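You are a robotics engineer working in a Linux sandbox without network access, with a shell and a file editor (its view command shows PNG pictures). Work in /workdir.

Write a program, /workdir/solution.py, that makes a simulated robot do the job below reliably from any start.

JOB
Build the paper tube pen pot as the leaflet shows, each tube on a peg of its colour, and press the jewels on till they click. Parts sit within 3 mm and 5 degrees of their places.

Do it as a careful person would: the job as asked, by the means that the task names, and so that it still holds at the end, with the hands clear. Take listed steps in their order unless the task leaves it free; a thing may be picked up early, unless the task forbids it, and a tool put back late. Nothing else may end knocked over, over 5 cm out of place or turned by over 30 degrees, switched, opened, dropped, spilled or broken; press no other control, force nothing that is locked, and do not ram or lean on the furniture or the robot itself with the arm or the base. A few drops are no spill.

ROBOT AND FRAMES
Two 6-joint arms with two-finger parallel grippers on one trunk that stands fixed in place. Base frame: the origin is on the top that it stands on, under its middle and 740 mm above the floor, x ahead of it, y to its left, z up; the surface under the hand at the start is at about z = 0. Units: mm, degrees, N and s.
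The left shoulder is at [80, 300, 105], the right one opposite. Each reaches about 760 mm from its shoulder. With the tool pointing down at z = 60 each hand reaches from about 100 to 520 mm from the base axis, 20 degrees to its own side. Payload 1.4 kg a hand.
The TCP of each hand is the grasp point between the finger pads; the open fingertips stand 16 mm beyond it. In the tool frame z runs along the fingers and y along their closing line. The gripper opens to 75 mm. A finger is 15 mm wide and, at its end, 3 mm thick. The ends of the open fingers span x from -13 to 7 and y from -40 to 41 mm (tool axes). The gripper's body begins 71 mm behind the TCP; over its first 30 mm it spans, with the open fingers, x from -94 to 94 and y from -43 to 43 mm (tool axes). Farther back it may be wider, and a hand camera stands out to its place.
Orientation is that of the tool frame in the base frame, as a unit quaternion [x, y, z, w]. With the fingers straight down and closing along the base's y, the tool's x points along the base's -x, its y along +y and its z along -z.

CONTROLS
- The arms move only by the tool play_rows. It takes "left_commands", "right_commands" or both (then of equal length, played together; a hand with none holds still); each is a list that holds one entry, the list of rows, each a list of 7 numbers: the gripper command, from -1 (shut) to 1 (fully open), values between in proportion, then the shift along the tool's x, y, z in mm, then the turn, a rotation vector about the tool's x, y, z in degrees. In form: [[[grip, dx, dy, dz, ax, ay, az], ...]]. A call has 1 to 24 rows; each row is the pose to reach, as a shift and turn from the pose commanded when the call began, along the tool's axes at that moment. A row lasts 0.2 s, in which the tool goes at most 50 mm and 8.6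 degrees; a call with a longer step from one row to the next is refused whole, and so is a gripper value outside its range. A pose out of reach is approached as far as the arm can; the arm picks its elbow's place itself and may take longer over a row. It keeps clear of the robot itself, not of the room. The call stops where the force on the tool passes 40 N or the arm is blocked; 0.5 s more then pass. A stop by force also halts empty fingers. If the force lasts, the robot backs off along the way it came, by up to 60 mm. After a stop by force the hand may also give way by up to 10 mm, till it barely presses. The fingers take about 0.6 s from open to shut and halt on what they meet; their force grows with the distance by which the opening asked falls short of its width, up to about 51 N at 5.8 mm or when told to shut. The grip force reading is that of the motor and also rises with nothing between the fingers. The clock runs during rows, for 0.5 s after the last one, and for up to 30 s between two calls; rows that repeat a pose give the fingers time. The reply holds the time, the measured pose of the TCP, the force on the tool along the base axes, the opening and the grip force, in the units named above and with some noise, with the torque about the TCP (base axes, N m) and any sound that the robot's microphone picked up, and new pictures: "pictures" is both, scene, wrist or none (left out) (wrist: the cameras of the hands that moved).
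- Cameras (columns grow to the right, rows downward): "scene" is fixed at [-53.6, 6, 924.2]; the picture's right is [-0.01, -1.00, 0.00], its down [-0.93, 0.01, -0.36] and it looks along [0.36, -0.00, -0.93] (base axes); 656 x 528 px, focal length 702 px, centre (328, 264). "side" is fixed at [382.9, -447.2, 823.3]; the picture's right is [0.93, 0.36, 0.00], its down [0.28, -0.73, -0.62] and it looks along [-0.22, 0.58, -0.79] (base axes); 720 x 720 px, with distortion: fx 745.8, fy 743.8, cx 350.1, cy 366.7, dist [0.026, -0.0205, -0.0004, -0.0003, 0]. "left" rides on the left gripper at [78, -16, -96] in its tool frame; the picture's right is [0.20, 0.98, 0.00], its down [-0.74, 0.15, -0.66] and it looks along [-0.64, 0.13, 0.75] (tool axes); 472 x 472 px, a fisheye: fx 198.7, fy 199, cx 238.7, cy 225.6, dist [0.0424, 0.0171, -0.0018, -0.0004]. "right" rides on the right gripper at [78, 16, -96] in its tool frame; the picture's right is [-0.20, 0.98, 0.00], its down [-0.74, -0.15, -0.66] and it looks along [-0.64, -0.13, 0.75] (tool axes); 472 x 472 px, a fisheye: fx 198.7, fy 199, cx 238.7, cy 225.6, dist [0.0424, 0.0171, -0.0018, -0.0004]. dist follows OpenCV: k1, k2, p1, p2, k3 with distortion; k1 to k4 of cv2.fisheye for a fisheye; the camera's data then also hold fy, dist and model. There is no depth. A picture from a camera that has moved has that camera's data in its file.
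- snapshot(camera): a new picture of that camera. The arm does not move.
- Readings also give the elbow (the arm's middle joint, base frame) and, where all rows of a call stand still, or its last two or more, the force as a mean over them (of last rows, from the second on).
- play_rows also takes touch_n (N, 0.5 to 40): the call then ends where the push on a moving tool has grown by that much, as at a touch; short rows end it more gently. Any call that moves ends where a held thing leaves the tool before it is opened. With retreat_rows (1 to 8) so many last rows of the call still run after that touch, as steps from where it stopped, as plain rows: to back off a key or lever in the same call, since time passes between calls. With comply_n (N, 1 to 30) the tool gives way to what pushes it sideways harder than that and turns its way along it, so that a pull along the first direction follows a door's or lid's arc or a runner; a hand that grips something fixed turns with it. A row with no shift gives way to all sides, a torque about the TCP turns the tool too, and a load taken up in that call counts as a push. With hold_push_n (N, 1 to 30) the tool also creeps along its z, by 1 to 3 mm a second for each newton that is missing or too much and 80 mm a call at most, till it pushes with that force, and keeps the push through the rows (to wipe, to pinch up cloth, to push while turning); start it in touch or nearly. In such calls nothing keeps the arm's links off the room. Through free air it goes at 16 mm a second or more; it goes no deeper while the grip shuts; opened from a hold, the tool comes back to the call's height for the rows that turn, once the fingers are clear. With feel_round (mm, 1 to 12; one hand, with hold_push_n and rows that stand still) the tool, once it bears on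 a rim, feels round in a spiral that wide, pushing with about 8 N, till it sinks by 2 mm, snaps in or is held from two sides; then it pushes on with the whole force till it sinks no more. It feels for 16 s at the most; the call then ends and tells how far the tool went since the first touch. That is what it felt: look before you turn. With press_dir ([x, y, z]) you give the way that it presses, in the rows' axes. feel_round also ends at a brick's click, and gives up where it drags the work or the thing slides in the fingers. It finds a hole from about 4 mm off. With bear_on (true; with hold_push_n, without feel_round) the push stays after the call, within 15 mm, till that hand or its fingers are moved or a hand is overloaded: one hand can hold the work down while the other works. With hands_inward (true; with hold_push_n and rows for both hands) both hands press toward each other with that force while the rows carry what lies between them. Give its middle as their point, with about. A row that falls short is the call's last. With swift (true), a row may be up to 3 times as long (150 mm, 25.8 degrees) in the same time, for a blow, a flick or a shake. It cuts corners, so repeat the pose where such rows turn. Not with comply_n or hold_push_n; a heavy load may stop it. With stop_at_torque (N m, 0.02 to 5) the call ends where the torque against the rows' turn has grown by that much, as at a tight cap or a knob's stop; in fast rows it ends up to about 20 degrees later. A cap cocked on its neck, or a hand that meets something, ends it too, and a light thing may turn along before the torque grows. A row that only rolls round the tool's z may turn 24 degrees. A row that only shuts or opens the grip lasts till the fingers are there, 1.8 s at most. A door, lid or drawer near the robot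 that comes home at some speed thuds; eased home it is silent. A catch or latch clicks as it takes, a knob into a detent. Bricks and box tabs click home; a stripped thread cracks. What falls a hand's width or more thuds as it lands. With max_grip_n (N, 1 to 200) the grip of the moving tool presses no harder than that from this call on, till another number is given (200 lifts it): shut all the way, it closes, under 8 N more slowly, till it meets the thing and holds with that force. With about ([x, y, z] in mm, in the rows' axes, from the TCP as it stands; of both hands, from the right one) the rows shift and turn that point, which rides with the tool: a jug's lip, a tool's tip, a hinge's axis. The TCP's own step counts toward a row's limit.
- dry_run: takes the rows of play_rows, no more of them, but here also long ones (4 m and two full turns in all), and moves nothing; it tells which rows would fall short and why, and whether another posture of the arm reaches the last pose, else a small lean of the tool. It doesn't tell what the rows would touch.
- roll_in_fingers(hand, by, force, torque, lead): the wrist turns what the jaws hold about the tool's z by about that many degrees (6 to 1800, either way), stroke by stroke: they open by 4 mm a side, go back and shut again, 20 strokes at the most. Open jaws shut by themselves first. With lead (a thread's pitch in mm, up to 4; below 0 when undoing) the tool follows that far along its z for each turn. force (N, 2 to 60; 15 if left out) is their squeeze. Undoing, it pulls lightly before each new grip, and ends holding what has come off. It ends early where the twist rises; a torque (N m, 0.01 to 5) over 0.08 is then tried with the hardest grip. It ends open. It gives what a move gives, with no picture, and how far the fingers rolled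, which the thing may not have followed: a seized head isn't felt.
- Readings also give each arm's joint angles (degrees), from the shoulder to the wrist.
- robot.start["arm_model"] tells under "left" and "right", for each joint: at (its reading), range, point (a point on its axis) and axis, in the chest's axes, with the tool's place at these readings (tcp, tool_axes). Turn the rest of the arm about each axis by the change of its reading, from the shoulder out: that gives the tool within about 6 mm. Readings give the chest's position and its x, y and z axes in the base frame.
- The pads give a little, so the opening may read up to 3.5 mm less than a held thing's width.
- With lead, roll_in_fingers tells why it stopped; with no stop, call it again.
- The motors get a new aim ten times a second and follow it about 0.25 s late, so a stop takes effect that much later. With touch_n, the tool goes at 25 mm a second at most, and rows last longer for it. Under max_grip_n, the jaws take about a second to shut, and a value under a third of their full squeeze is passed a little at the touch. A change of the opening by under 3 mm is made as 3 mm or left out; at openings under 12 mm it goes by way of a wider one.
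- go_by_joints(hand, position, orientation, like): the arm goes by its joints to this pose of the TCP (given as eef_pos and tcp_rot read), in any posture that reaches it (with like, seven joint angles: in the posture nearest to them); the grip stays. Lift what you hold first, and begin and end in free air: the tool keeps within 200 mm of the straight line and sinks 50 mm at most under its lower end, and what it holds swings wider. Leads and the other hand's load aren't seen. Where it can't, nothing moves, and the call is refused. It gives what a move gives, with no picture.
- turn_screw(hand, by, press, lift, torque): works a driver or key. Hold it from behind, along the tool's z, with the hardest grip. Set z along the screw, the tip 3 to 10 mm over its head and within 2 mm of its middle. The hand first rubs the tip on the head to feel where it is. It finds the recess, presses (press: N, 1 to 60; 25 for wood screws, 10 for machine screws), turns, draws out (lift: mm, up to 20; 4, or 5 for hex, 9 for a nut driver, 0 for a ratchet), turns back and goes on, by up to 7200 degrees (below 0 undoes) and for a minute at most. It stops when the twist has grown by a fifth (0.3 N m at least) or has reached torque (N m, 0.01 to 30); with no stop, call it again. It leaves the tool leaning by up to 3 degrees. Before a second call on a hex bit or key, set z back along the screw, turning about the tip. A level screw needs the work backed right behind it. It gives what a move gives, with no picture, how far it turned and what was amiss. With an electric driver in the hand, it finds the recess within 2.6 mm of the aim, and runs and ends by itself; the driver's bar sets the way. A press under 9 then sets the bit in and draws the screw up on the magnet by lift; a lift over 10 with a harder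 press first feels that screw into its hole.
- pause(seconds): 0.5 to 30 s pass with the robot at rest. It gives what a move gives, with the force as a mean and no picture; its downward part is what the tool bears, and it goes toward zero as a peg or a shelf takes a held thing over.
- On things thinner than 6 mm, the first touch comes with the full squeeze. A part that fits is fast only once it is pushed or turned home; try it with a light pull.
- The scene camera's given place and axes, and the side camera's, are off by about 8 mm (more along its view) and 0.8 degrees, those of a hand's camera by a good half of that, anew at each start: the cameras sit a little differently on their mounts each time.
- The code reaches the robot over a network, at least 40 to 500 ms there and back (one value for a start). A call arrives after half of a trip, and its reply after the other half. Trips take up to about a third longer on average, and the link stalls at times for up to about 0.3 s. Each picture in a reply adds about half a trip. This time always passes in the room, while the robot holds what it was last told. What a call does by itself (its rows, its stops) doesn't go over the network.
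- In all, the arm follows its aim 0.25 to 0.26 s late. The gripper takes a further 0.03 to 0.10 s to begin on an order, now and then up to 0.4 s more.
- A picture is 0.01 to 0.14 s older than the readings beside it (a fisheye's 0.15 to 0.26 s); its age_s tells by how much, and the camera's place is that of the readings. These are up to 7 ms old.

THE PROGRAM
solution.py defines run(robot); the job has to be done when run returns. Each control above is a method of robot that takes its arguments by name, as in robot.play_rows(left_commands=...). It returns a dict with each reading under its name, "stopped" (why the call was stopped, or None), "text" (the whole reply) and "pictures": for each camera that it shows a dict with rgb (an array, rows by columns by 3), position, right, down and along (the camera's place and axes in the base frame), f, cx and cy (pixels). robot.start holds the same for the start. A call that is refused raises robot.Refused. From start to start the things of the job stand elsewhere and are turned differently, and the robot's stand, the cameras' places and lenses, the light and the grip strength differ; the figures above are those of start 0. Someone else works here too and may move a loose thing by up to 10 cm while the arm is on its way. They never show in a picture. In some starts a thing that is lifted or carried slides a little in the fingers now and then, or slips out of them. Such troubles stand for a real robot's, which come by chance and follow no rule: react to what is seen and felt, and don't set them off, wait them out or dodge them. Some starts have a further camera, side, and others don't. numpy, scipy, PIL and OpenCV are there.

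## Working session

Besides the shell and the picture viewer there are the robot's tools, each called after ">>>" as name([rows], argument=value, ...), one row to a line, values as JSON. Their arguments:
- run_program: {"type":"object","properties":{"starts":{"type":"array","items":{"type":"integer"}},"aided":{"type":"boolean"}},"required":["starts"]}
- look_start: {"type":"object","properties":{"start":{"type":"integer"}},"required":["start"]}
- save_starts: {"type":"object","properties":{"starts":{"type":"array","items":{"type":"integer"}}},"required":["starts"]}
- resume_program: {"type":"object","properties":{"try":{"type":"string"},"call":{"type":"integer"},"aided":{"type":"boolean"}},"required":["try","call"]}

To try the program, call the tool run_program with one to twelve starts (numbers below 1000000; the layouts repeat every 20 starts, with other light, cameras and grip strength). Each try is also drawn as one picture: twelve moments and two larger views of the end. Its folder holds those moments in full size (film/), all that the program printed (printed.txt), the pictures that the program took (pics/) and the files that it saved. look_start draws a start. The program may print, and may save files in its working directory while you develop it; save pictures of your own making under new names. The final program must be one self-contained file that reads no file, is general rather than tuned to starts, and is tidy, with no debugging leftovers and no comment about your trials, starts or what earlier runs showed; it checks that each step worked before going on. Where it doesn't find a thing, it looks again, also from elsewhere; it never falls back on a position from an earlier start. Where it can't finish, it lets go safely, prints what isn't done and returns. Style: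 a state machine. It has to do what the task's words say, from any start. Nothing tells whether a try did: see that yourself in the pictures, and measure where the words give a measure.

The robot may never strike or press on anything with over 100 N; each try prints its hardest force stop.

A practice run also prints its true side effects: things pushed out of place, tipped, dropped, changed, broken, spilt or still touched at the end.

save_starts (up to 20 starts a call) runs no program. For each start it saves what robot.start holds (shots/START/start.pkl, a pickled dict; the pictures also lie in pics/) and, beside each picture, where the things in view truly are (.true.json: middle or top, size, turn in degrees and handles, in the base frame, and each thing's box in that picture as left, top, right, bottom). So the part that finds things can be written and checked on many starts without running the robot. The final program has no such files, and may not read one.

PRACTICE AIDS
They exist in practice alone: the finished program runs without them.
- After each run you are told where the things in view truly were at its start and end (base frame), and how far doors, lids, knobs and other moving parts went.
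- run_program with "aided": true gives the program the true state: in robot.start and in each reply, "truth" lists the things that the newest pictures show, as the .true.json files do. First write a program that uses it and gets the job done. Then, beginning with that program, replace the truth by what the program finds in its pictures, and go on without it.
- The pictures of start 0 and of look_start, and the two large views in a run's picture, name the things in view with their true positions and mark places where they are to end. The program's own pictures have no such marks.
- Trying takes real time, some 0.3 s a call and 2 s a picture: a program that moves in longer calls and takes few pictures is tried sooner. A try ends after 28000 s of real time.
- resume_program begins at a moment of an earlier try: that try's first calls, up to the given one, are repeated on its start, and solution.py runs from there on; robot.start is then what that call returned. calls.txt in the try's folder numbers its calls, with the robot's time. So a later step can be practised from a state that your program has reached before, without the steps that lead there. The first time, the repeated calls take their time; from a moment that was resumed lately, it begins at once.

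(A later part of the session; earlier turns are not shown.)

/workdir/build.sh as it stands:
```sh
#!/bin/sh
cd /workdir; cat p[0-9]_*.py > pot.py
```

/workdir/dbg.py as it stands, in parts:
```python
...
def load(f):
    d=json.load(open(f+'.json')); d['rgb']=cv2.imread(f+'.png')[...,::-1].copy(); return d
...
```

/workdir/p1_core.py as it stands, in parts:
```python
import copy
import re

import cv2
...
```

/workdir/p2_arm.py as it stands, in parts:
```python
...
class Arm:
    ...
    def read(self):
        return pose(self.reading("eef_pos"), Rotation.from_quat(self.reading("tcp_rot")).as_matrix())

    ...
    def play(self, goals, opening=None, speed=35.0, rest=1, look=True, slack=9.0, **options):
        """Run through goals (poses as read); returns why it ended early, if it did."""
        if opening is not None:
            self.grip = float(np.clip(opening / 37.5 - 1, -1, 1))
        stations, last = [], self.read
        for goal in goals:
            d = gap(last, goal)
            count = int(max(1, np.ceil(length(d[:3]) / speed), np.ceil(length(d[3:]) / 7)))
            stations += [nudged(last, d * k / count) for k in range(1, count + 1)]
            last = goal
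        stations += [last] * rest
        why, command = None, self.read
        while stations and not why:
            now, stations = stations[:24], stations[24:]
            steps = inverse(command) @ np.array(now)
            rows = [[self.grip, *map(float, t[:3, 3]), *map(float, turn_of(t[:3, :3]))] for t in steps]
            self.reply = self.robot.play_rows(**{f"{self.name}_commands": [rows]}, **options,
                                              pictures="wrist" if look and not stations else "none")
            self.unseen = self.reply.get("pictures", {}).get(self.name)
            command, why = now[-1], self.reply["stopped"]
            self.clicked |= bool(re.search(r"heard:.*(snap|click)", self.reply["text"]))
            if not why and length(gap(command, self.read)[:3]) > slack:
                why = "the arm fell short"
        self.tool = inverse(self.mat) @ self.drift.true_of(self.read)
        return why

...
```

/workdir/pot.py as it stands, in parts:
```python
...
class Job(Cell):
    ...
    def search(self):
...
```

```bash
cd /workdir && cat p7_states.py; ls runs
```

```text
class Plan:
    """Which arm takes a part how, and where the part goes."""

    def __init__(self, cost, arm, part, grip, goal, seat):
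        self.cost, self.arm, self.part, self.grip, self.goal, self.seat = cost, arm, part, grip, goal, seat
        self.held = None


def line_cost(space, tools, heights, margin=2.5):
    """The cost of going straight up from each tool pose."""
    flat = tools.reshape(-1, 4, 4)
    total = np.zeros(len(flat))
    for height in sorted(heights, reverse=True):
        live = np.isfinite(total)
        if live.any():
            cost = space.cost(shifted(flat[live], height * UP), 8.0 if height == max(heights) else margin)
            total[live] = np.maximum(total[live], cost)
    return total.reshape(tools.shape[:-2])


class Job(Cell):
    """The state machine: each state is a method that returns the next one, or raises Trouble."""

    PATIENCE = 8

    def __init__(self, robot, mat, scene_pose):
        super().__init__(robot, mat, scene_pose)
        self.plan, self.filled = None, {}
        self.failures, self.shunned, self.trouble = 0, [], None

    def work(self, state):
        while state:
            try:
                state = state()
            except (Trouble, self.robot.Refused) as trouble:
                self.failures, self.trouble = self.failures + 1, trouble
                state = None if state == self.give_up else self.give_up if self.failures > self.PATIENCE else self.recover

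    def some(self, kind):
        return [part for part in self.parts if isinstance(part, kind)]

    # -- states

    def survey(self):
        views = []
        for arm in self.arms:
            views += self.calibrate(arm)
            self.park(arm)
        views.append(self.scene())
        self.base = find_base(views)
        if self.base is None:
            raise Trouble("the pot's base isn't seen")
        self.identify(views)
        self.fixtures += [post(t.spot, t.spot, 7, MAT_Z + 30) for t in self.some(Tube)]
        for card in self.some(Divider):
            self.fixtures += [post(*apply(card.pose, [[x, -17, 0], [x, 17, 0]]), 4.5, MAT_Z + 20) for x in (-4, 4)]
        return self.choose

    def identify(self, views):
        """Bring the list of loose parts up to date with these pictures."""
        self.parts = [part for part in self.parts if part.placed]
        self.parts += find_tubes(views, self.posts())
        for kind, find in ((Divider, find_divider), (Rim, find_rim)):
            part = None if self.some(kind) else find(views, self.posts())
            self.parts += [part] if part else []
        self.parts += find_jewels(views, self.posts())

    def search(self):
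        views = []
        for arm in self.arms[::-1] if self.plan and self.plan.arm is self.arms[1] else self.arms:
            self.park(self.other(arm))
            views += [arm.see(view) for view in self.look_over(arm)]
        self.park(arm)
        views.append(self.scene())
        refit(self.base, views, 3, self.posts([self.base]))
        self.identify(views)
        self.plan = None
        return self.choose

    def open_seats(self):
        """The leaflet's first step that isn't done: its kind of part, the colour and the free seats."""
        steps = [(Tube, c, [i for i in range(12) if self.base.peg_colours[i] == c]) for c in COLOURS]
        for kind, colour, seats in steps + [(Rim, None, [0]), (Divider, None, [0]), (Jewel, None, range(4))]:
            free = [i for i in seats if (kind, i) not in self.filled]
            if free:
                return kind, colour, free
        return None

    def seat_pose(self, kind, seat):
        if kind is Tube:
            return pose(self.base.pegs()[seat])
        if kind is Jewel:
            return pose(self.filled[Rim, 0].studs()[seat])
        return shifted(self.base.pose, (BASE_Z - MAT_Z + (kind is Rim) * (TUBE_LEN - RIM_COLLAR)) * UP)

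    def dislike(self, tools):
        """A cost for tool poses like those with which this step has failed."""
        eyes = apply(tools, [[80, 0, -100]])[..., 0, :]
        return sum(3 * np.exp(-(length(eyes - apply(t, [80, 0, -100])) / 45) ** 2) for t in self.shunned)

    def put_costs(self, arm, parts, seats, ways):
        """For each seat, the cost of setting a part down on it with each of these tool poses (the part's frame)."""
        kind = type(parts[0])
        space = self.space(arm, kind.width + 13, parts + [self.filled.get((Rim, 0))] * (kind is Jewel))
        tools = np.array([self.seat_pose(kind, seat) @ ways for seat in seats])
        return line_cost(space, tools, kind.drop) + self.dislike(tools)

    def weigh(self, arm, parts, seats):
        """The best way for this arm to bring one of the parts to one of the seats."""
        kind = type(parts[0])
        ways = spun(kind.turns)[:, None] @ kind.grips
        bias = np.abs(np.degrees(np.arccos(-kind.grips[:, 2, 2])) - 20) / 25
        takes = np.array([line_cost(self.space(arm, kind.opening, [part]), part.pose @ ways, kind.lift)
                          + self.dislike(part.pose @ ways) for part in parts])
        puts = self.put_costs(arm, parts, seats, ways)
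        total = takes.min((0, 1)) + puts.min((0, 1)) + bias
        g = total.argmin()
        (p, a), (s, b) = (np.unravel_index(k[..., g].argmin(), k.shape[:2]) for k in (takes, puts))
        return Plan(total[g], arm, parts[p], ways[a, g], kind.turns[b] - kind.turns[a], seats[s])

    def choose(self):
        step = self.open_seats()
        if step is None:
            return self.finish
        kind, colour, seats = step
        parts = [part for part in self.some(kind) if part.colour == colour and not part.placed]
        last, self.plan = self.plan and self.plan.arm, None
        if not parts:
            raise Trouble(f"no {kind.name} for this step is seen")
        plans = [self.weigh(arm, parts, seats) for arm in self.arms]
        if last and not np.isfinite(min(p.cost for p in plans)):
            self.park(last)
            plans = [self.weigh(arm, parts, seats) for arm in self.arms]
        plan = min(plans, key=lambda p: p.cost + 1.0 * (p.arm is not last))
        if not np.isfinite(plan.cost):
            raise Trouble(f"no arm can bring a {kind.name} to its place")
        self.park(self.other(plan.arm))
        self.plan = plan
        return self.approach

    def settle(self, arm, goal, within=0.8, **options):
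        """Move to goal(view), looking anew after each move, till the tool is there."""
        view = None
        for _ in range(5):
            target = goal(view)
            miss = gap(arm.tool, target)
            if view is not None and length(miss[:3] * [1, 1, 0.6]) < within and length(miss[3:]) < 0.8:
                return view
            why = arm.go([target], **options)
            if why:
                raise Trouble(f"the {arm.name} hand was stopped: {why}")
            view = arm.see()
        goal(view)
        return view

    def approach(self):
        plan = self.plan
        arm, part = plan.arm, plan.part
        top = min(part.lift[-1], 62) if isinstance(part, Tube) else part.lift[-1]
        self.travel(arm, shifted(part.pose @ plan.grip, top * UP), self.space(arm, max(arm.opening, part.opening)),
                    opening=part.opening)
        views = [arm.see()]
        self.resight(part, views)

        def above(view):
            if view:
                self.resight(part, views + [view])
            return shifted(part.pose @ plan.grip, 30 * UP)

        self.settle(arm, above, 2.0, speed=25)
        return self.grasp

    def resight(self, part, views):
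        """Make sure that a loose part still stands where it stood, and refine its place."""
        posts = self.posts([part])
        if min(refit(part, views, 4, posts), rate(part, views[-1], posts)) < 0.45:
            raise Trouble(f"the {part.name} isn't where it was")
        if isinstance(part, Rim):
            turn_to_studs(part, views, 10)

    def holds(self):
        plan = self.plan
        return plan.arm.grip < 0 and abs(plan.arm.opening + 1 - plan.part.width) < 3.5

    def grasp(self):
        plan = self.plan
        arm, part = plan.arm, plan.part

        def onto(view):
            if view and rate(part, view, self.posts([part])) < 0.3:
                raise Trouble(f"the {part.name} isn't between the fingers")
            return part.pose @ plan.grip

        self.settle(arm, onto, 1.2, speed=8, touch_n=10)
        arm.play([], opening=0, rest=3, max_grip_n=part.squeeze)
        view = arm.see()
        if not self.holds():
            raise Trouble(f"the fingers missed the {part.name}")
        refit(part, [view], 3, self.posts([part]))
        plan.held = inverse(arm.tool) @ part.pose
        arm.go([shifted(arm.tool, h * UP) for h in part.lift[1:]], speed=20)
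        self.watch(arm.see())
        return self.carry

    def watch(self, view):
        """Find how the part sits in the fingers now."""
        plan = self.plan
        arm, part = plan.arm, plan.part
        if not self.holds():
            raise Trouble(f"the {part.name} left the fingers")
        before = part.pose = arm.tool @ plan.held
        pivot, posts = arm.tool @ pose([0, 0, 9]), self.posts([part])
        found, quality = fit(part, [view], part.play, pivot, posts=posts)
        if quality < 0.8:
            slid, better = fit(part, [view], 2 * part.play, pivot, part.slides, posts)
            found, quality = (slid, better) if better > quality + 0.1 else (found, quality)
        if length(apply(found, part.balls[:, :3]) - apply(before, part.balls[:, :3])).max() > 0.5:
            part.pose = found
        if isinstance(part, Rim):
            turn_to_studs(part, [view], 15)
        plan.held = inverse(arm.tool) @ part.pose
        return quality

    def tool_for(self, height, aside=0.0):
        """The tool's pose that holds the part at this height over its seat."""
        plan = self.plan
        seat = self.seat_pose(type(plan.part), plan.seat)
        outward = unit((seat[:3, 3] - self.base.spot) * [1, 1, 0])
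        return shifted(seat @ spun(plan.goal), height * UP + aside * outward) @ inverse(plan.held)

    def carry(self):
        plan = self.plan
        arm, part, seats = plan.arm, plan.part, self.open_seats()[2]
        costs = self.put_costs(arm, [part], seats, spun(part.turns) @ inverse(plan.held))
        if not np.isfinite(costs.min()):
            raise Trouble(f"the {part.name} sits too askew in the fingers")
        s, t = np.unravel_index(costs.argmin(), costs.shape)
        plan.seat, plan.goal = seats[s], part.turns[t]
        load = np.c_[apply(plan.held, part.balls[:, :3]), part.balls[:, 3]]
        self.travel(arm, self.tool_for(part.drop[-1], 7 * isinstance(part, Tube)), self.space(arm, None, [part], load))
        view, held = arm.see(), plan.held
        self.watch(view)
        if length(gap(held, plan.held)[3:]) > 4:
            return self.carry
        refit(self.base, [view], 1, self.posts([self.base]))
        return {Tube: self.slip_on, Rim: self.lay_on, Divider: self.slide_in, Jewel: self.press_on}[type(part)]

    def follow_rim(self, view):
        """Find the rim on the pot, and by its bare studs how it is turned."""
        plan, rim = self.plan, self.filled[Rim, 0]
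        posts = [p for part in self.some(Divider) + self.some(Jewel) for p in part.posts()]
        if refit(rim, [view], 3, posts) < 0.4:
            raise Trouble("the rim isn't seen on the pot")
        bare = [i for i in self.open_seats()[2] if i != plan.seat or self.height() > 13]
        if bare:
            turn_to_studs(rim, [view], 10, bare, [p for part in self.filled.values() if part is not rim for p in part.posts()])

    def height(self):
        """How high the held part is over its seat."""
        plan = self.plan
        return plan.part.spot[2] - self.seat_pose(type(plan.part), plan.seat)[2, 3]

    def look(self, view):
        self.watch(view)
        if isinstance(self.plan.part, Jewel):
            self.follow_rim(view)

    def hover(self, height, aside=0.0, within=0.8, offset=(0, 0, 0)):
        def goal(view):
            if view:
                self.look(view)
            return shifted(self.tool_for(height, aside), offset)

        self.settle(self.plan.arm, goal, within, speed=15, touch_n=8)

    def sink(self, height, touch=6.0, speed=4.0, offset=(0, 0, 0)):
        """Lower the part to this height over its seat; returns the height at which it has stopped."""
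        arm = self.plan.arm
        arm.go([shifted(self.tool_for(height), offset)], speed=speed, touch_n=touch)
        self.look(arm.see())
        return self.height()

    def slip_on(self):
        self.hover(100, 7, 3.0)
        self.hover(50, 7, 4.0)
        for offset in np.vstack([np.zeros((2, 3)), circle(2, 0, 3)]):
            self.hover(41, 0, 1.2, offset)
            if self.sink(20, offset=offset) < 27:
                return self.release
        raise Trouble("the tube doesn't go on its peg")

    def lay_on(self):
        plan = self.plan
        self.hover(13)
        for _ in range(4):
            self.hover(3)
            self.sink(-1.5)
            miss = gap(plan.part.pose, self.seat_pose(Rim, 0) @ spun(plan.goal))
            if length(miss[:3] * [1, 1, 0.7]) < 1.4 and length(miss[3:]) < 2:
                return self.release
        raise Trouble("the rim doesn't sit on the tubes")

    def slide_in(self):
        for along in (0, 0, 2.5, -2.5, 5, -5):
            offset = along * self.base.pose[:3, 1]
            self.hover(106, offset=offset)
            if self.sink(36, 10, 5, offset) < 40:
                self.hover(35, offset=offset)
                if self.sink(-1, offset=offset) < 18:
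                    return self.release
        raise Trouble("the divider doesn't go in")

    def press_on(self):
        arm = self.plan.arm
        arm.clicked = False
        self.hover(15, within=1.5)
        for offset in np.vstack([np.zeros((3, 3)), circle(1.2, 0, 5)]):
            self.hover(7.5, within=0.6, offset=offset)
            if self.sink(0, 4, 2, offset) < 2.6:
                self.press(arm)
            if arm.clicked:
                return self.true_up
        raise Trouble("the jewel doesn't click on")

    def press(self, arm):
        """Press straight down, harder by steps till a click is heard, and ease off."""
        give, pressed = arm.chain.give(arm.read), 0
        while not arm.clicked and pressed < 42 and arm.reading("contact_force")[2] < 29:
            step = 6 if pressed else 12
            if arm.play([nudged(arm.read, step * give)], speed=3, rest=3, look=False, slack=30):
                pressed = 0
                break
            pressed += step
        arm.play([nudged(arm.read, -pressed * give)], speed=5, slack=30)
        self.look(arm.see())

    def true_up(self):
        """The jewel is fast on the rim: by it, set the rim right on the tubes."""
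        plan, rim = self.plan, self.filled[Rim, 0]
        for _ in range(4):
            ours, stud = ((p - rim.spot) @ [1, 1j, 0] for p in (plan.part.spot, rim.studs()[plan.seat]))
            rim.pose = rim.pose @ spun(np.angle(ours / stud, deg=True))
            miss = gap(rim.pose, self.seat_pose(Rim, 0)) * [1, 1, 0, 0, 0, 0]
            miss[5] = wrap(np.angle((self.base.pose[:2, 0] @ [1, 1j]) / (rim.pose[:2, 0] @ [1, 1j]), deg=True), 90)
            if length(miss[:2]) < 1.2 and abs(miss[5]) < 1.5:
                break
            righted = nudged(rim.pose, miss)
            plan.arm.go([righted @ inverse(rim.pose) @ plan.arm.tool], speed=2, touch_n=8)
            rim.pose = righted
            self.look(plan.arm.see())
        return self.release

    def release(self):
        plan = self.plan
        arm, part = plan.arm, plan.part
        arm.play([], opening=part.width + 13, rest=3, look=False)
        plan.held = None
        arm.go([shifted(arm.tool, 20 * UP), shifted(arm.tool, 45 * UP)], speed=12)
        return self.check

    def check(self):
        plan = self.plan
        part, seat = plan.part, self.seat_pose(type(plan.part), plan.seat)
        view = plan.arm.see()
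        part.pose = seat @ spun(plan.goal)
        part.pose, quality = fit(part, [view], np.array([0.7, 0.7, 3, 0.5, 0.5, 0.5]), search=nudges(z=np.arange(-2, 30.0)),
                                 posts=self.posts([part]))
        if isinstance(part, Rim):
            turn_to_studs(part, [view], 10)
        self.quality = quality
        part.placed, self.filled[type(part), plan.seat] = True, part
        self.failures, self.shunned = 0, []
        return self.choose

    def rise(self, arm):
        """Take the hand straight up, clear of the parts if its reach allows."""
        tools = shifted(arm.tool, np.arange(10.0, 150, 10)[:, None] * UP)
        reach = np.cumprod(arm.posture(tools)[0] > 1).astype(bool) & (tools[:, 2, 3] < 260)
        if reach.any():
            arm.go(tools[reach][-1:], speed=20)

    def recover(self):
        plan = self.plan
        if plan is None:
            return self.search if self.base else self.survey
        self.shunned.append(plan.arm.tool if plan.held is not None else plan.part.pose @ plan.grip)
        if plan.held is not None and self.holds():
            self.rise(plan.arm)
            self.watch(plan.arm.see())
            return self.carry
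        plan.arm.play([], opening=plan.part.opening, rest=2, look=False)
        plan.held = None
        self.rise(plan.arm)
        return self.search

    def give_up(self):
        print(f"Not done: {self.trouble}")

    def finish(self):
        for arm in self.arms:
            self.park(arm)
002_start7
003_start0
004_start0
005_start0
006_start0
006_start22
007_start0
008_start0
009_start0
010_start21
010_start23
010_start24
010_start27
010_start28
010_start33
010_start35
010_start36
011_start0
012_start0
012_start41
012_start42
012_start43
013_start0
014_start41
014_start43
```

```bash
cd /workdir && python3 -c "
import pickle,glob
from pot import *
for f in ['runs/012_start41','runs/012_start0','runs/013_start0','runs/014_start41']:
    try: M=pickle.load(open(f+'/moves.pkl','rb'))
    except Exception as e: print(f,e); continue
    print(f,len(M), M[0][4].keys() if M else None)
    for m in M:
        if m[4].get('heard'): print(m[0],m[1],repr(m[4]['heard']))
"; ls runs/012_start41 runs/012_start41/film | head -40; nproc; free -g
```

```text
runs/012_start41 225 dict_keys(['stopped', 'text', 'time_s', 'left_eef_pos', 'left_tcp_rot', 'left_contact_force', 'left_mean force', 'left_ft_torque', 'left_opening', 'left_grip_force', 'left_joint angles', 'left_elbow', 'right_eef_pos', 'right_tcp_rot', 'right_contact_force', 'right_mean force', 'right_ft_torque', 'right_opening', 'right_grip_force', 'right_joint angles', 'right_elbow', "left joints allow a turn about the tool's z of", 'chest position', 'chest axes'])
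runs/012_start0 235 dict_keys(['stopped', 'text', 'time_s', 'left_eef_pos', 'left_tcp_rot', 'left_contact_force', 'left_mean force', 'left_ft_torque', 'left_opening', 'left_grip_force', 'left_joint angles', 'left_elbow', 'right_eef_pos', 'right_tcp_rot', 'right_contact_force', 'right_mean force', 'right_ft_torque', 'right_opening', 'right_grip_force', 'right_joint angles', 'right_elbow', "left joints allow a turn about the tool's z of", 'chest position', 'chest axes'])
runs/013_start0 66 dict_keys(['stopped', 'text', 'time_s', 'left_eef_pos', 'left_tcp_rot', 'left_contact_force', 'left_ft_torque', 'left_opening', 'left_grip_force', 'left_joint angles', 'left_elbow', 'right_eef_pos', 'right_tcp_rot', 'right_contact_force', 'right_ft_torque', 'right_opening', 'right_grip_force', 'right_joint angles', 'right_elbow', "left joints allow a turn about the tool's z of", 'chest position', 'chest axes'])
258 press_on 'snap'
274 press_on 'snap'
runs/014_start41 59 dict_keys(['stopped', 'text', 'time_s', 'left_eef_pos', 'left_tcp_rot', 'left_contact_force', 'left_mean force', 'left_ft_torque', 'left_opening', 'left_grip_force', 'left_joint angles', 'left_elbow', 'right_eef_pos', 'right_tcp_rot', 'right_contact_force', 'right_mean force', 'right_ft_torque', 'right_opening', 'right_grip_force', 'right_joint angles', 'right_elbow', "left joints allow a turn about the tool's z of", 'chest position', 'chest axes'])
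runs/012_start41:
calls.txt
film
film.png
log.pkl
moves.pkl
out.txt
pics
printed.txt
snap.pkl
solution.py

runs/012_start41/film:
00_0s.png
01_27s.png
02_54s.png
03_79s.png
04_104s.png
05_131s.png
06_174s.png
07_216s.png
08_268s.png
09_334s.png
10_418s.png
11_492s.png
2
               total        used        free      shared  buff/cache   available
Mem:               3           0           3           0           0           3
Swap:              0           0           0
```

View /workdir/start0/pics/000_scene.png

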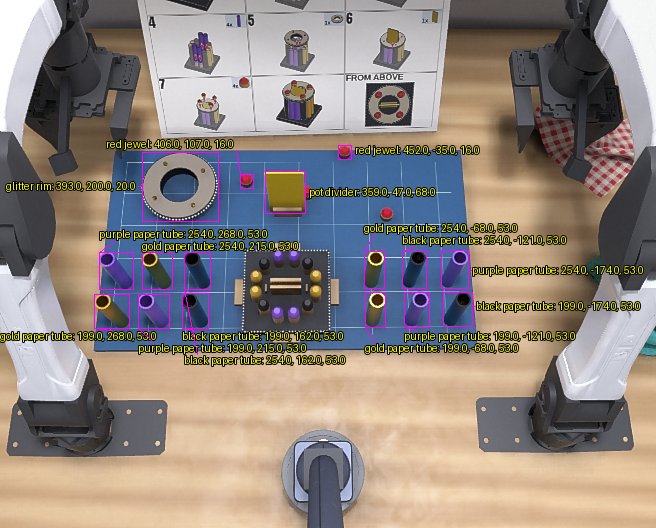

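```bash
cd /workdir && python3 - <<'E'
import re
s=open('p2_arm.py').read()
s=s.replace('''self.clicked |= bool(re.search(r"heard:.*(snap|click)", self.reply["text"]))''','''self.clicked |= any(sound in str(self.reply.get("heard")) for sound in ("snap", "click"))''')
open('p2_arm.py','w').write(s)
s=open('p1_core.py').read()
s=s.replace("import re\n","")
open('p1_core.py','w').write(s)
E
./build.sh && python3 -c "import ex3"
```

```text
(no output)
```

>>> run_program(starts=[40,47,63,48,53,55,44,45])

```text
start 40: the program ran to its end; ended at 539 s after 242 calls; force stops 0; side effects: pp gem1 is still touched; picture: runs/015_start40/film.png
truly, at the start (base frame, mm): gold paper tube middle [254.0, 215.0, 53.0], turned -90.0 degrees; black paper tube middle [199.0, 162.0, 53.0], turned -90.0 degrees; purple paper tube middle [199.0, -121.0, 53.0], turned -90.0 degrees; purple paper tube middle [254.0, 268.0, 53.0], turned -90.0 degrees; black paper tube middle [254.0, -121.0, 53.0], turned -90.0 degrees; gold paper tube middle [199.0, 268.0, 53.0], turned -90.0 degrees; gold paper tube middle [199.0, -68.0, 53.0], turned -90.0 degrees; black paper tube middle [199.0, -174.0, 53.0], turned -90.0 degrees; purple paper tube middle [254.0, -174.0, 53.0], turned -90.0 degrees; purple paper tube middle [199.0, 215.0, 53.0], turned -90.0 degrees; black paper tube middle [254.0, 162.0, 53.0], turned -90.0 degrees; gold paper tube middle [254.0, -68.0, 53.0], turned -90.0 degrees; glitter rim middle [393.0, 200.0, 20.0], turned -102.0 degrees; pot divider middle [359.0, 47.0, 68.0], turned -90.0 degrees; red jewel middle [406.0, 107.0, 16.0], turned -178.0 degrees; red jewel middle [452.0, -35.0, 16.0], turned 99.0 degrees
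truly, at the end (base frame, mm): gold paper tube middle [248.0, 8.0, 67.0], turned -119.0 degrees; black paper tube middle [209.0, 76.0, 67.0], turned -15.0 degrees; purple paper tube middle [198.0, 37.0, 67.0], turned -90.0 degrees; purple paper tube middle [276.0, 57.0, 67.0], turned -149.0 degrees; black paper tube middle [209.0, 18.0, 67.0], turned -75.0 degrees; gold paper tube middle [248.0, 86.0, 67.0], turned -121.0 degrees; gold paper tube middle [227.0, 8.0, 67.0], turned -30.0 degrees; black paper tube middle [266.0, 18.0, 67.0], turned -30.0 degrees; purple paper tube middle [276.0, 37.0, 67.0], turned -121.0 degrees; purple paper tube middle [198.0, 57.0, 67.0], turned 165.0 degrees; black paper tube middle [266.0, 75.0, 67.0], turned -78.0 degrees; gold paper tube middle [227.0, 86.0, 67.0], turned -101.0 degrees; glitter rim middle [238.0, 48.0, 115.0], turned -179.0 degrees; pot divider middle [238.0, 50.0, 92.0], turned -90.0 degrees; red jewel middle [266.0, 21.0, 130.0], turned -164.0 degrees; red jewel middle [320.0, 95.0, 244.0], turned 99.0 degrees
Not done: there is no free way

start 47: the program ran to its end; ended at 736 s after 297 calls; force stops 0; side effects: pp rim is still touched; pp gem0 is still touched; picture: runs/015_start47/film.png
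truly, at the start (base frame, mm): gold paper tube middle [332.0, 114.0, 53.0], turned -135.0 degrees; black paper tube middle [255.0, 115.0, 53.0], turned -135.0 degrees; purple paper tube middle [55.0, -85.0, 53.0], turned -135.0 degrees; purple paper tube middle [369.0, 151.0, 53.0], turned -135.0 degrees; black paper tube middle [94.0, -124.0, 53.0], turned -135.0 degrees; gold paper tube middle [330.0, 190.0, 53.0], turned -135.0 degrees; gold paper tube middle [93.0, -47.0, 53.0], turned -135.0 degrees; black paper tube middle [18.0, -122.0, 53.0], turned -135.0 degrees; purple paper tube middle [57.0, -161.0, 53.0], turned -135.0 degrees; purple paper tube middle [293.0, 153.0, 53.0], turned -135.0 degrees; black paper tube middle [294.0, 76.0, 53.0], turned -135.0 degrees; gold paper tube middle [132.0, -86.0, 53.0], turned -135.0 degrees; glitter rim middle [436.0, 71.0, 20.0], turned 125.0 degrees; pot divider middle [287.0, -79.0, 68.0], turned -135.0 degrees; red jewel middle [405.0, -46.0, 16.0], turned 137.0 degrees; red jewel middle [250.0, -227.0, 16.0], turned -43.0 degrees
truly, at the end (base frame, mm): gold paper tube middle [166.0, -13.0, 67.0], turned -46.0 degrees; black paper tube middle [201.0, 47.0, 67.0], turned -60.0 degrees; purple paper tube middle [221.0, -27.0, 67.0], turned -117.0 degrees; purple paper tube middle [236.0, -13.0, 67.0], turned 134.0 degrees; black paper tube middle [161.0, 7.0, 67.0], turned -98.0 degrees; gold paper tube middle [221.0, 43.0, 67.0], turned 179.0 degrees; gold paper tube middle [236.0, 27.0, 67.0], turned -135.0 degrees; black paper tube middle [201.0, -33.0, 67.0], turned -30.0 degrees; purple paper tube middle [180.0, 42.0, 67.0], turned -135.0 degrees; purple paper tube middle [166.0, 27.0, 67.0],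 turned 105.0 degrees; black paper tube middle [241.0, 7.0, 67.0], turned -165.0 degrees; gold paper tube middle [181.0, -27.0, 67.0], turned -135.0 degrees; glitter rim middle [337.0, -103.0, 186.0], turned 22.0 degrees; pot divider middle [230.0, 36.0, 73.0], turned -135.0 degrees; red jewel middle [374.0, -118.0, 199.0], turned 123.0 degrees; red jewel middle [250.0, -227.0, 16.0], turned -43.0 degrees
Not done: the jewel sits too askew in the fingers

start 63: the program ran to its end; ended at 538 s after 260 calls; force stops 0; side effects: pp gem2 is still touched; picture: runs/015_start63/film.png
truly, at the start (base frame, mm): gold paper tube middle [304.0, 315.0, 53.0], turned -90.0 degrees; black paper tube middle [249.0, 262.0, 53.0], turned -90.0 degrees; purple paper tube middle [249.0, -21.0, 53.0], turned -90.0 degrees; purple paper tube middle [304.0, 368.0, 53.0], turned -90.0 degrees; black paper tube middle [304.0, -21.0, 53.0], turned -90.0 degrees; gold paper tube middle [249.0, 368.0, 53.0], turned -90.0 degrees; gold paper tube middle [249.0, 32.0, 53.0], turned -90.0 degrees; black paper tube middle [249.0, -74.0, 53.0], turned -90.0 degrees; purple paper tube middle [304.0, -74.0, 53.0], turned -90.0 degrees; purple paper tube middle [249.0, 315.0, 53.0], turned -90.0 degrees; black paper tube middle [304.0, 262.0, 53.0], turned -90.0 degrees; gold paper tube middle [304.0, 32.0, 53.0], turned -90.0 degrees; glitter rim middle [439.0, 259.0, 20.0], turned -132.0 degrees; pot divider middle [409.0, 147.0, 68.0], turned -90.0 degrees; red jewel middle [499.0, 72.0, 16.0], turned -172.0 degrees; red jewel middle [451.0, 122.0, 16.0], turned -67.0 degrees
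truly, at the end (base frame, mm): gold paper tube middle [277.0, 186.0, 67.0], turned -120.0 degrees; black paper tube middle [259.0, 175.0, 67.0], turned -30.0 degrees; purple paper tube middle [248.0, 137.0, 67.0], turned -49.0 degrees; purple paper tube middle [326.0, 157.0, 67.0], turned -180.0 degrees; black paper tube middle [315.0, 175.0, 67.0], turned -75.0 degrees; gold paper tube middle [276.0, 108.0, 67.0], turned -138.0 degrees; gold paper tube middle [298.0, 186.0, 67.0], turned 0.0 degrees; black paper tube middle [316.0, 118.0, 67.0], turned -16.0 degrees; purple paper tube middle [326.0, 136.0, 67.0], turned -136.0 degrees; purple paper tube middle [248.0, 157.0, 67.0], turned 128.0 degrees; black paper tube middle [259.0, 118.0, 67.0], turned -134.0 degrees; gold paper tube middle [298.0, 108.0, 67.0], turned -90.0 degrees; glitter rim middle [253.0, 157.0, 192.0], turned -139.0 degrees; pot divider middle [288.0, 148.0, 82.0], turned -90.0 degrees; red jewel middle [499.0, 72.0, 16.0], turned -172.0 degrees; red jewel middle [212.0, 160.0, 196.0], turned -100.0 degrees
Not done: there is no free way

start 48: the program ran to its end; ended at 637 s after 210 calls; force stops 0; side effects: none; picture: runs/015_start48/film.png
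truly, at the start (base frame, mm): gold paper tube middle [254.0, 315.0, 53.0], turned -90.0 degrees; black paper tube middle [199.0, 262.0, 53.0], turned -90.0 degrees; purple paper tube middle [199.0, -21.0, 53.0], turned -90.0 degrees; purple paper tube middle [254.0, 368.0, 53.0], turned -90.0 degrees; black paper tube middle [254.0, -21.0, 53.0], turned -90.0 degrees; gold paper tube middle [199.0, 368.0, 53.0], turned -90.0 degrees; gold paper tube middle [199.0, 32.0, 53.0], turned -90.0 degrees; black paper tube middle [199.0, -74.0, 53.0], turned -90.0 degrees; purple paper tube middle [254.0, -74.0, 53.0], turned -90.0 degrees; purple paper tube middle [199.0, 315.0, 53.0], turned -90.0 degrees; black paper tube middle [254.0, 262.0, 53.0], turned -90.0 degrees; gold paper tube middle [254.0, 32.0, 53.0], turned -90.0 degrees; glitter rim middle [383.0, 313.0, 20.0], turned 135.0 degrees; pot divider middle [359.0, 147.0, 68.0], turned -90.0 degrees; red jewel middle [434.0, -36.0, 16.0], turned -140.0 degrees; red jewel middle [323.0, 79.0, 16.0], turned 85.0 degrees
truly, at the end (base frame, mm): gold paper tube middle [248.0, 186.0, 67.0], turned -150.0 degrees; black paper tube middle [208.0, 176.0, 67.0], turned -135.0 degrees; purple paper tube middle [199.0, -21.0, 53.0], turned -90.0 degrees; purple paper tube middle [254.0, 368.0, 53.0], turned -90.0 degrees; black paper tube middle [266.0, 176.0, 67.0], turned -61.0 degrees; gold paper tube middle [226.0, 108.0, 67.0], turned -164.0 degrees; gold paper tube middle [227.0, 186.0, 67.0], turned -30.0 degrees; black paper tube middle [266.0, 119.0, 67.0], turned -31.0 degrees; purple paper tube middle [254.0, -74.0, 53.0], turned -90.0 degrees; purple paper tube middle [199.0, 315.0, 53.0], turned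 -90.0 degrees; black paper tube middle [208.0, 118.0, 67.0], turned -131.0 degrees; gold paper tube middle [248.0, 108.0, 67.0], turned -106.0 degrees; glitter rim middle [383.0, 313.0, 20.0], turned 135.0 degrees; pot divider middle [359.0, 147.0, 68.0], turned -90.0 degrees; red jewel middle [434.0, -36.0, 16.0], turned -140.0 degrees; red jewel middle [323.0, 79.0, 16.0], turned 85.0 degrees
Not done: the right arm was stopped on its way: the arm fell short

start 53: the program ran to its end; ended at 497 s after 240 calls; force stops 0; side effects: pp gem3 is still touched; picture: runs/015_start53/film.png
truly, at the start (base frame, mm): gold paper tube middle [304.0, 315.0, 53.0], turned -90.0 degrees; black paper tube middle [249.0, 262.0, 53.0], turned -90.0 degrees; purple paper tube middle [249.0, -21.0, 53.0], turned -90.0 degrees; purple paper tube middle [304.0, 368.0, 53.0], turned -90.0 degrees; black paper tube middle [304.0, -21.0, 53.0], turned -90.0 degrees; gold paper tube middle [249.0, 368.0, 53.0], turned -90.0 degrees; gold paper tube middle [249.0, 32.0, 53.0], turned -90.0 degrees; black paper tube middle [249.0, -74.0, 53.0], turned -90.0 degrees; purple paper tube middle [304.0, -74.0, 53.0], turned -90.0 degrees; purple paper tube middle [249.0, 315.0, 53.0], turned -90.0 degrees; black paper tube middle [304.0, 262.0, 53.0], turned -90.0 degrees; gold paper tube middle [304.0, 32.0, 53.0], turned -90.0 degrees; glitter rim middle [420.0, 330.0, 20.0], turned -141.0 degrees; pot divider middle [409.0, 147.0, 68.0], turned -90.0 degrees; red jewel middle [505.0, -13.0, 16.0], turned 0.0 degrees; red jewel middle [497.0, 215.0, 16.0], turned -26.0 degrees
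truly, at the end (base frame, mm): gold paper tube middle [277.0, 108.0, 67.0], turned -135.0 degrees; black paper tube middle [316.0, 118.0, 67.0], turned -90.0 degrees; purple paper tube middle [326.0, 137.0, 67.0], turned -90.0 degrees; purple paper tube middle [326.0, 158.0, 67.0], turned -172.0 degrees; black paper tube middle [258.0, 118.0, 67.0], turned -60.0 degrees; gold paper tube middle [277.0, 186.0, 67.0], turned -135.0 degrees; gold paper tube middle [298.0, 108.0, 67.0], turned -10.0 degrees; black paper tube middle [259.0, 176.0, 67.0], turned -30.0 degrees; purple paper tube middle [248.0, 137.0, 67.0], turned -90.0 degrees; purple paper tube middle [248.0, 157.0, 67.0], turned 151.0 degrees; black paper tube middle [316.0, 175.0, 67.0], turned -120.0 degrees; gold paper tube middle [297.0, 186.0, 67.0], turned -60.0 degrees; glitter rim middle [289.0, 146.0, 115.0], turned -180.0 degrees; pot divider middle [287.0, 147.0, 82.0], turned -90.0 degrees; red jewel middle [505.0, -13.0, 16.0], turned 0.0 degrees; red jewel middle [316.0, 119.0, 130.0], turned -40.0 degrees
Not done: the jewel sits too askew in the fingers

start 55: the program ran to its end; ended at 503 s after 248 calls; force stops 0; side effects: pp gem3 is still touched; picture: runs/015_start55/film.png
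truly, at the start (base frame, mm): gold paper tube middle [304.0, 315.0, 53.0], turned -90.0 degrees; black paper tube middle [249.0, 262.0, 53.0], turned -90.0 degrees; purple paper tube middle [249.0, -21.0, 53.0], turned -90.0 degrees; purple paper tube middle [304.0, 368.0, 53.0], turned -90.0 degrees; black paper tube middle [304.0, -21.0, 53.0], turned -90.0 degrees; gold paper tube middle [249.0, 368.0, 53.0], turned -90.0 degrees; gold paper tube middle [249.0, 32.0, 53.0], turned -90.0 degrees; black paper tube middle [249.0, -74.0, 53.0], turned -90.0 degrees; purple paper tube middle [304.0, -74.0, 53.0], turned -90.0 degrees; purple paper tube middle [249.0, 315.0, 53.0], turned -90.0 degrees; black paper tube middle [304.0, 262.0, 53.0], turned -90.0 degrees; gold paper tube middle [304.0, 32.0, 53.0], turned -90.0 degrees; glitter rim middle [396.0, 287.0, 20.0], turned -112.0 degrees; pot divider middle [409.0, 147.0, 68.0], turned -90.0 degrees; red jewel middle [391.0, 60.0, 16.0], turned -109.0 degrees; red jewel middle [453.0, 99.0, 16.0], turned 172.0 degrees
truly, at the end (base frame, mm): gold paper tube middle [277.0, 108.0, 67.0], turned -151.0 degrees; black paper tube middle [316.0, 118.0, 67.0], turned -22.0 degrees; purple paper tube middle [248.0, 136.0, 67.0], turned -75.0 degrees; purple paper tube middle [326.0, 158.0, 67.0], turned -150.0 degrees; black paper tube middle [316.0, 176.0, 67.0], turned -61.0 degrees; gold paper tube middle [298.0, 108.0, 67.0], turned -135.0 degrees; gold paper tube middle [277.0, 186.0, 67.0], turned -12.0 degrees; black paper tube middle [258.0, 176.0, 67.0], turned -31.0 degrees; purple paper tube middle [326.0, 137.0, 67.0], turned -135.0 degrees; purple paper tube middle [248.0, 157.0, 67.0], turned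 135.0 degrees; black paper tube middle [259.0, 119.0, 67.0], turned -120.0 degrees; gold paper tube middle [297.0, 186.0, 67.0], turned -75.0 degrees; glitter rim middle [288.0, 147.0, 115.0], turned 179.0 degrees; pot divider middle [287.0, 146.0, 82.0], turned -90.0 degrees; red jewel middle [391.0, 60.0, 16.0], turned -109.0 degrees; red jewel middle [453.0, 99.0, 16.0], turned 172.0 degrees
Not done: the jewel sits too askew in the fingers

start 44: the program ran to its end; ended at 0 s after 0 calls; force stops 0; side effects: none; picture: runs/015_start44/film.png
truly, at the start (base frame, mm): gold paper tube middle [204.0, 165.0, 53.0], turned -90.0 degrees; black paper tube middle [149.0, 112.0, 53.0], turned -90.0 degrees; purple paper tube middle [149.0, -171.0, 53.0], turned -90.0 degrees; purple paper tube middle [204.0, 218.0, 53.0], turned -90.0 degrees; black paper tube middle [204.0, -171.0, 53.0], turned -90.0 degrees; gold paper tube middle [149.0, 218.0, 53.0], turned -90.0 degrees; gold paper tube middle [149.0, -118.0, 53.0], turned -90.0 degrees; black paper tube middle [149.0, -224.0, 53.0], turned -90.0 degrees; purple paper tube middle [204.0, -224.0, 53.0], turned -90.0 degrees; purple paper tube middle [149.0, 165.0, 53.0], turned -90.0 degrees; black paper tube middle [204.0, 112.0, 53.0], turned -90.0 degrees; gold paper tube middle [204.0, -118.0, 53.0], turned -90.0 degrees; glitter rim middle [347.0, 146.0, 20.0], turned 99.0 degrees; pot divider middle [309.0, -3.0, 68.0], turned -90.0 degrees; red jewel middle [373.0, -108.0, 16.0], turned 71.0 degrees; red jewel middle [261.0, -183.0, 16.0], turned 142.0 degrees
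truly, at the end (base frame, mm): gold paper tube middle [204.0, 165.0, 53.0], turned -90.0 degrees; black paper tube middle [149.0, 112.0, 53.0], turned -90.0 degrees; purple paper tube middle [149.0, -171.0, 53.0], turned -90.0 degrees; purple paper tube middle [204.0, 218.0, 53.0], turned -90.0 degrees; black paper tube middle [204.0, -171.0, 53.0], turned -90.0 degrees; gold paper tube middle [149.0, 218.0, 53.0], turned -90.0 degrees; gold paper tube middle [149.0, -118.0, 53.0], turned -90.0 degrees; black paper tube middle [149.0, -224.0, 53.0], turned -90.0 degrees; purple paper tube middle [204.0, -224.0, 53.0], turned -90.0 degrees; purple paper tube middle [149.0, 165.0, 53.0], turned -90.0 degrees; black paper tube middle [204.0, 112.0, 53.0], turned -90.0 degrees; gold paper tube middle [204.0, -118.0, 53.0], turned -90.0 degrees; glitter rim middle [347.0, 146.0, 20.0], turned 99.0 degrees; pot divider middle [309.0, -3.0, 68.0], turned -90.0 degrees; red jewel middle [373.0, -108.0, 16.0], turned 71.0 degrees; red jewel middle [261.0, -183.0, 16.0], turned 142.0 degrees
d_mat(View(r.start['pictures']['scene']))); j.work(j.survey)
TypeError: Value after * must be an iterable, not NoneType

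start 45: the program ran to its end; ended at 571 s after 253 calls; force stops 0; side effects: pp gem0 is still touched; picture: runs/015_start45/film.png
truly, at the start (base frame, mm): gold paper tube middle [254.0, 215.0, 53.0], turned -90.0 degrees; black paper tube middle [199.0, 162.0, 53.0], turned -90.0 degrees; purple paper tube middle [199.0, -121.0, 53.0], turned -90.0 degrees; purple paper tube middle [254.0, 268.0, 53.0], turned -90.0 degrees; black paper tube middle [254.0, -121.0, 53.0], turned -90.0 degrees; gold paper tube middle [199.0, 268.0, 53.0], turned -90.0 degrees; gold paper tube middle [199.0, -68.0, 53.0], turned -90.0 degrees; black paper tube middle [199.0, -174.0, 53.0], turned -90.0 degrees; purple paper tube middle [254.0, -174.0, 53.0], turned -90.0 degrees; purple paper tube middle [199.0, 215.0, 53.0], turned -90.0 degrees; black paper tube middle [254.0, 162.0, 53.0], turned -90.0 degrees; gold paper tube middle [254.0, -68.0, 53.0], turned -90.0 degrees; glitter rim middle [369.0, 197.0, 20.0], turned -90.0 degrees; pot divider middle [359.0, 47.0, 68.0], turned -90.0 degrees; red jewel middle [292.0, 202.0, 16.0], turned -140.0 degrees; red jewel middle [362.0, 120.0, 16.0], turned -178.0 degrees
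truly, at the end (base frame, mm): gold paper tube middle [247.0, 86.0, 67.0], turned -135.0 degrees; black paper tube middle [209.0, 75.0, 67.0], turned 9.0 degrees; purple paper tube middle [198.0, 36.0, 67.0], turned -60.0 degrees; purple paper tube middle [276.0, 57.0, 67.0], turned -166.0 degrees; black paper tube middle [100.0, -86.0, 9.0], turned 55.0 degrees; gold paper tube middle [248.0, 8.0, 67.0], turned -120.0 degrees; gold paper tube middle [227.0, 86.0, 67.0], turned -105.0 degrees; black paper tube middle [266.0, 18.0, 67.0], turned -135.0 degrees; purple paper tube middle [198.0, 57.0, 67.0], turned -150.0 degrees; purple paper tube middle [276.0, 36.0, 67.0], turned 166.0 degrees; black paper tube middle [266.0, 75.0, 67.0], turned -90.0 degrees; gold paper tube middle [226.0, 8.0, 67.0], turned -94.0 degrees; glitter rim middle [238.0, 46.0, 115.0], turned -90.0 degrees; pot divider middle [237.0, 46.0, 82.0], turned -90.0 degrees; red jewel middle [210.0, 68.0, 242.0], turned -156.0 degrees; red jewel middle [266.0, 19.0, 130.0], turned -178.0 degrees
Not done: the jewel sits too askew in the fingers
```

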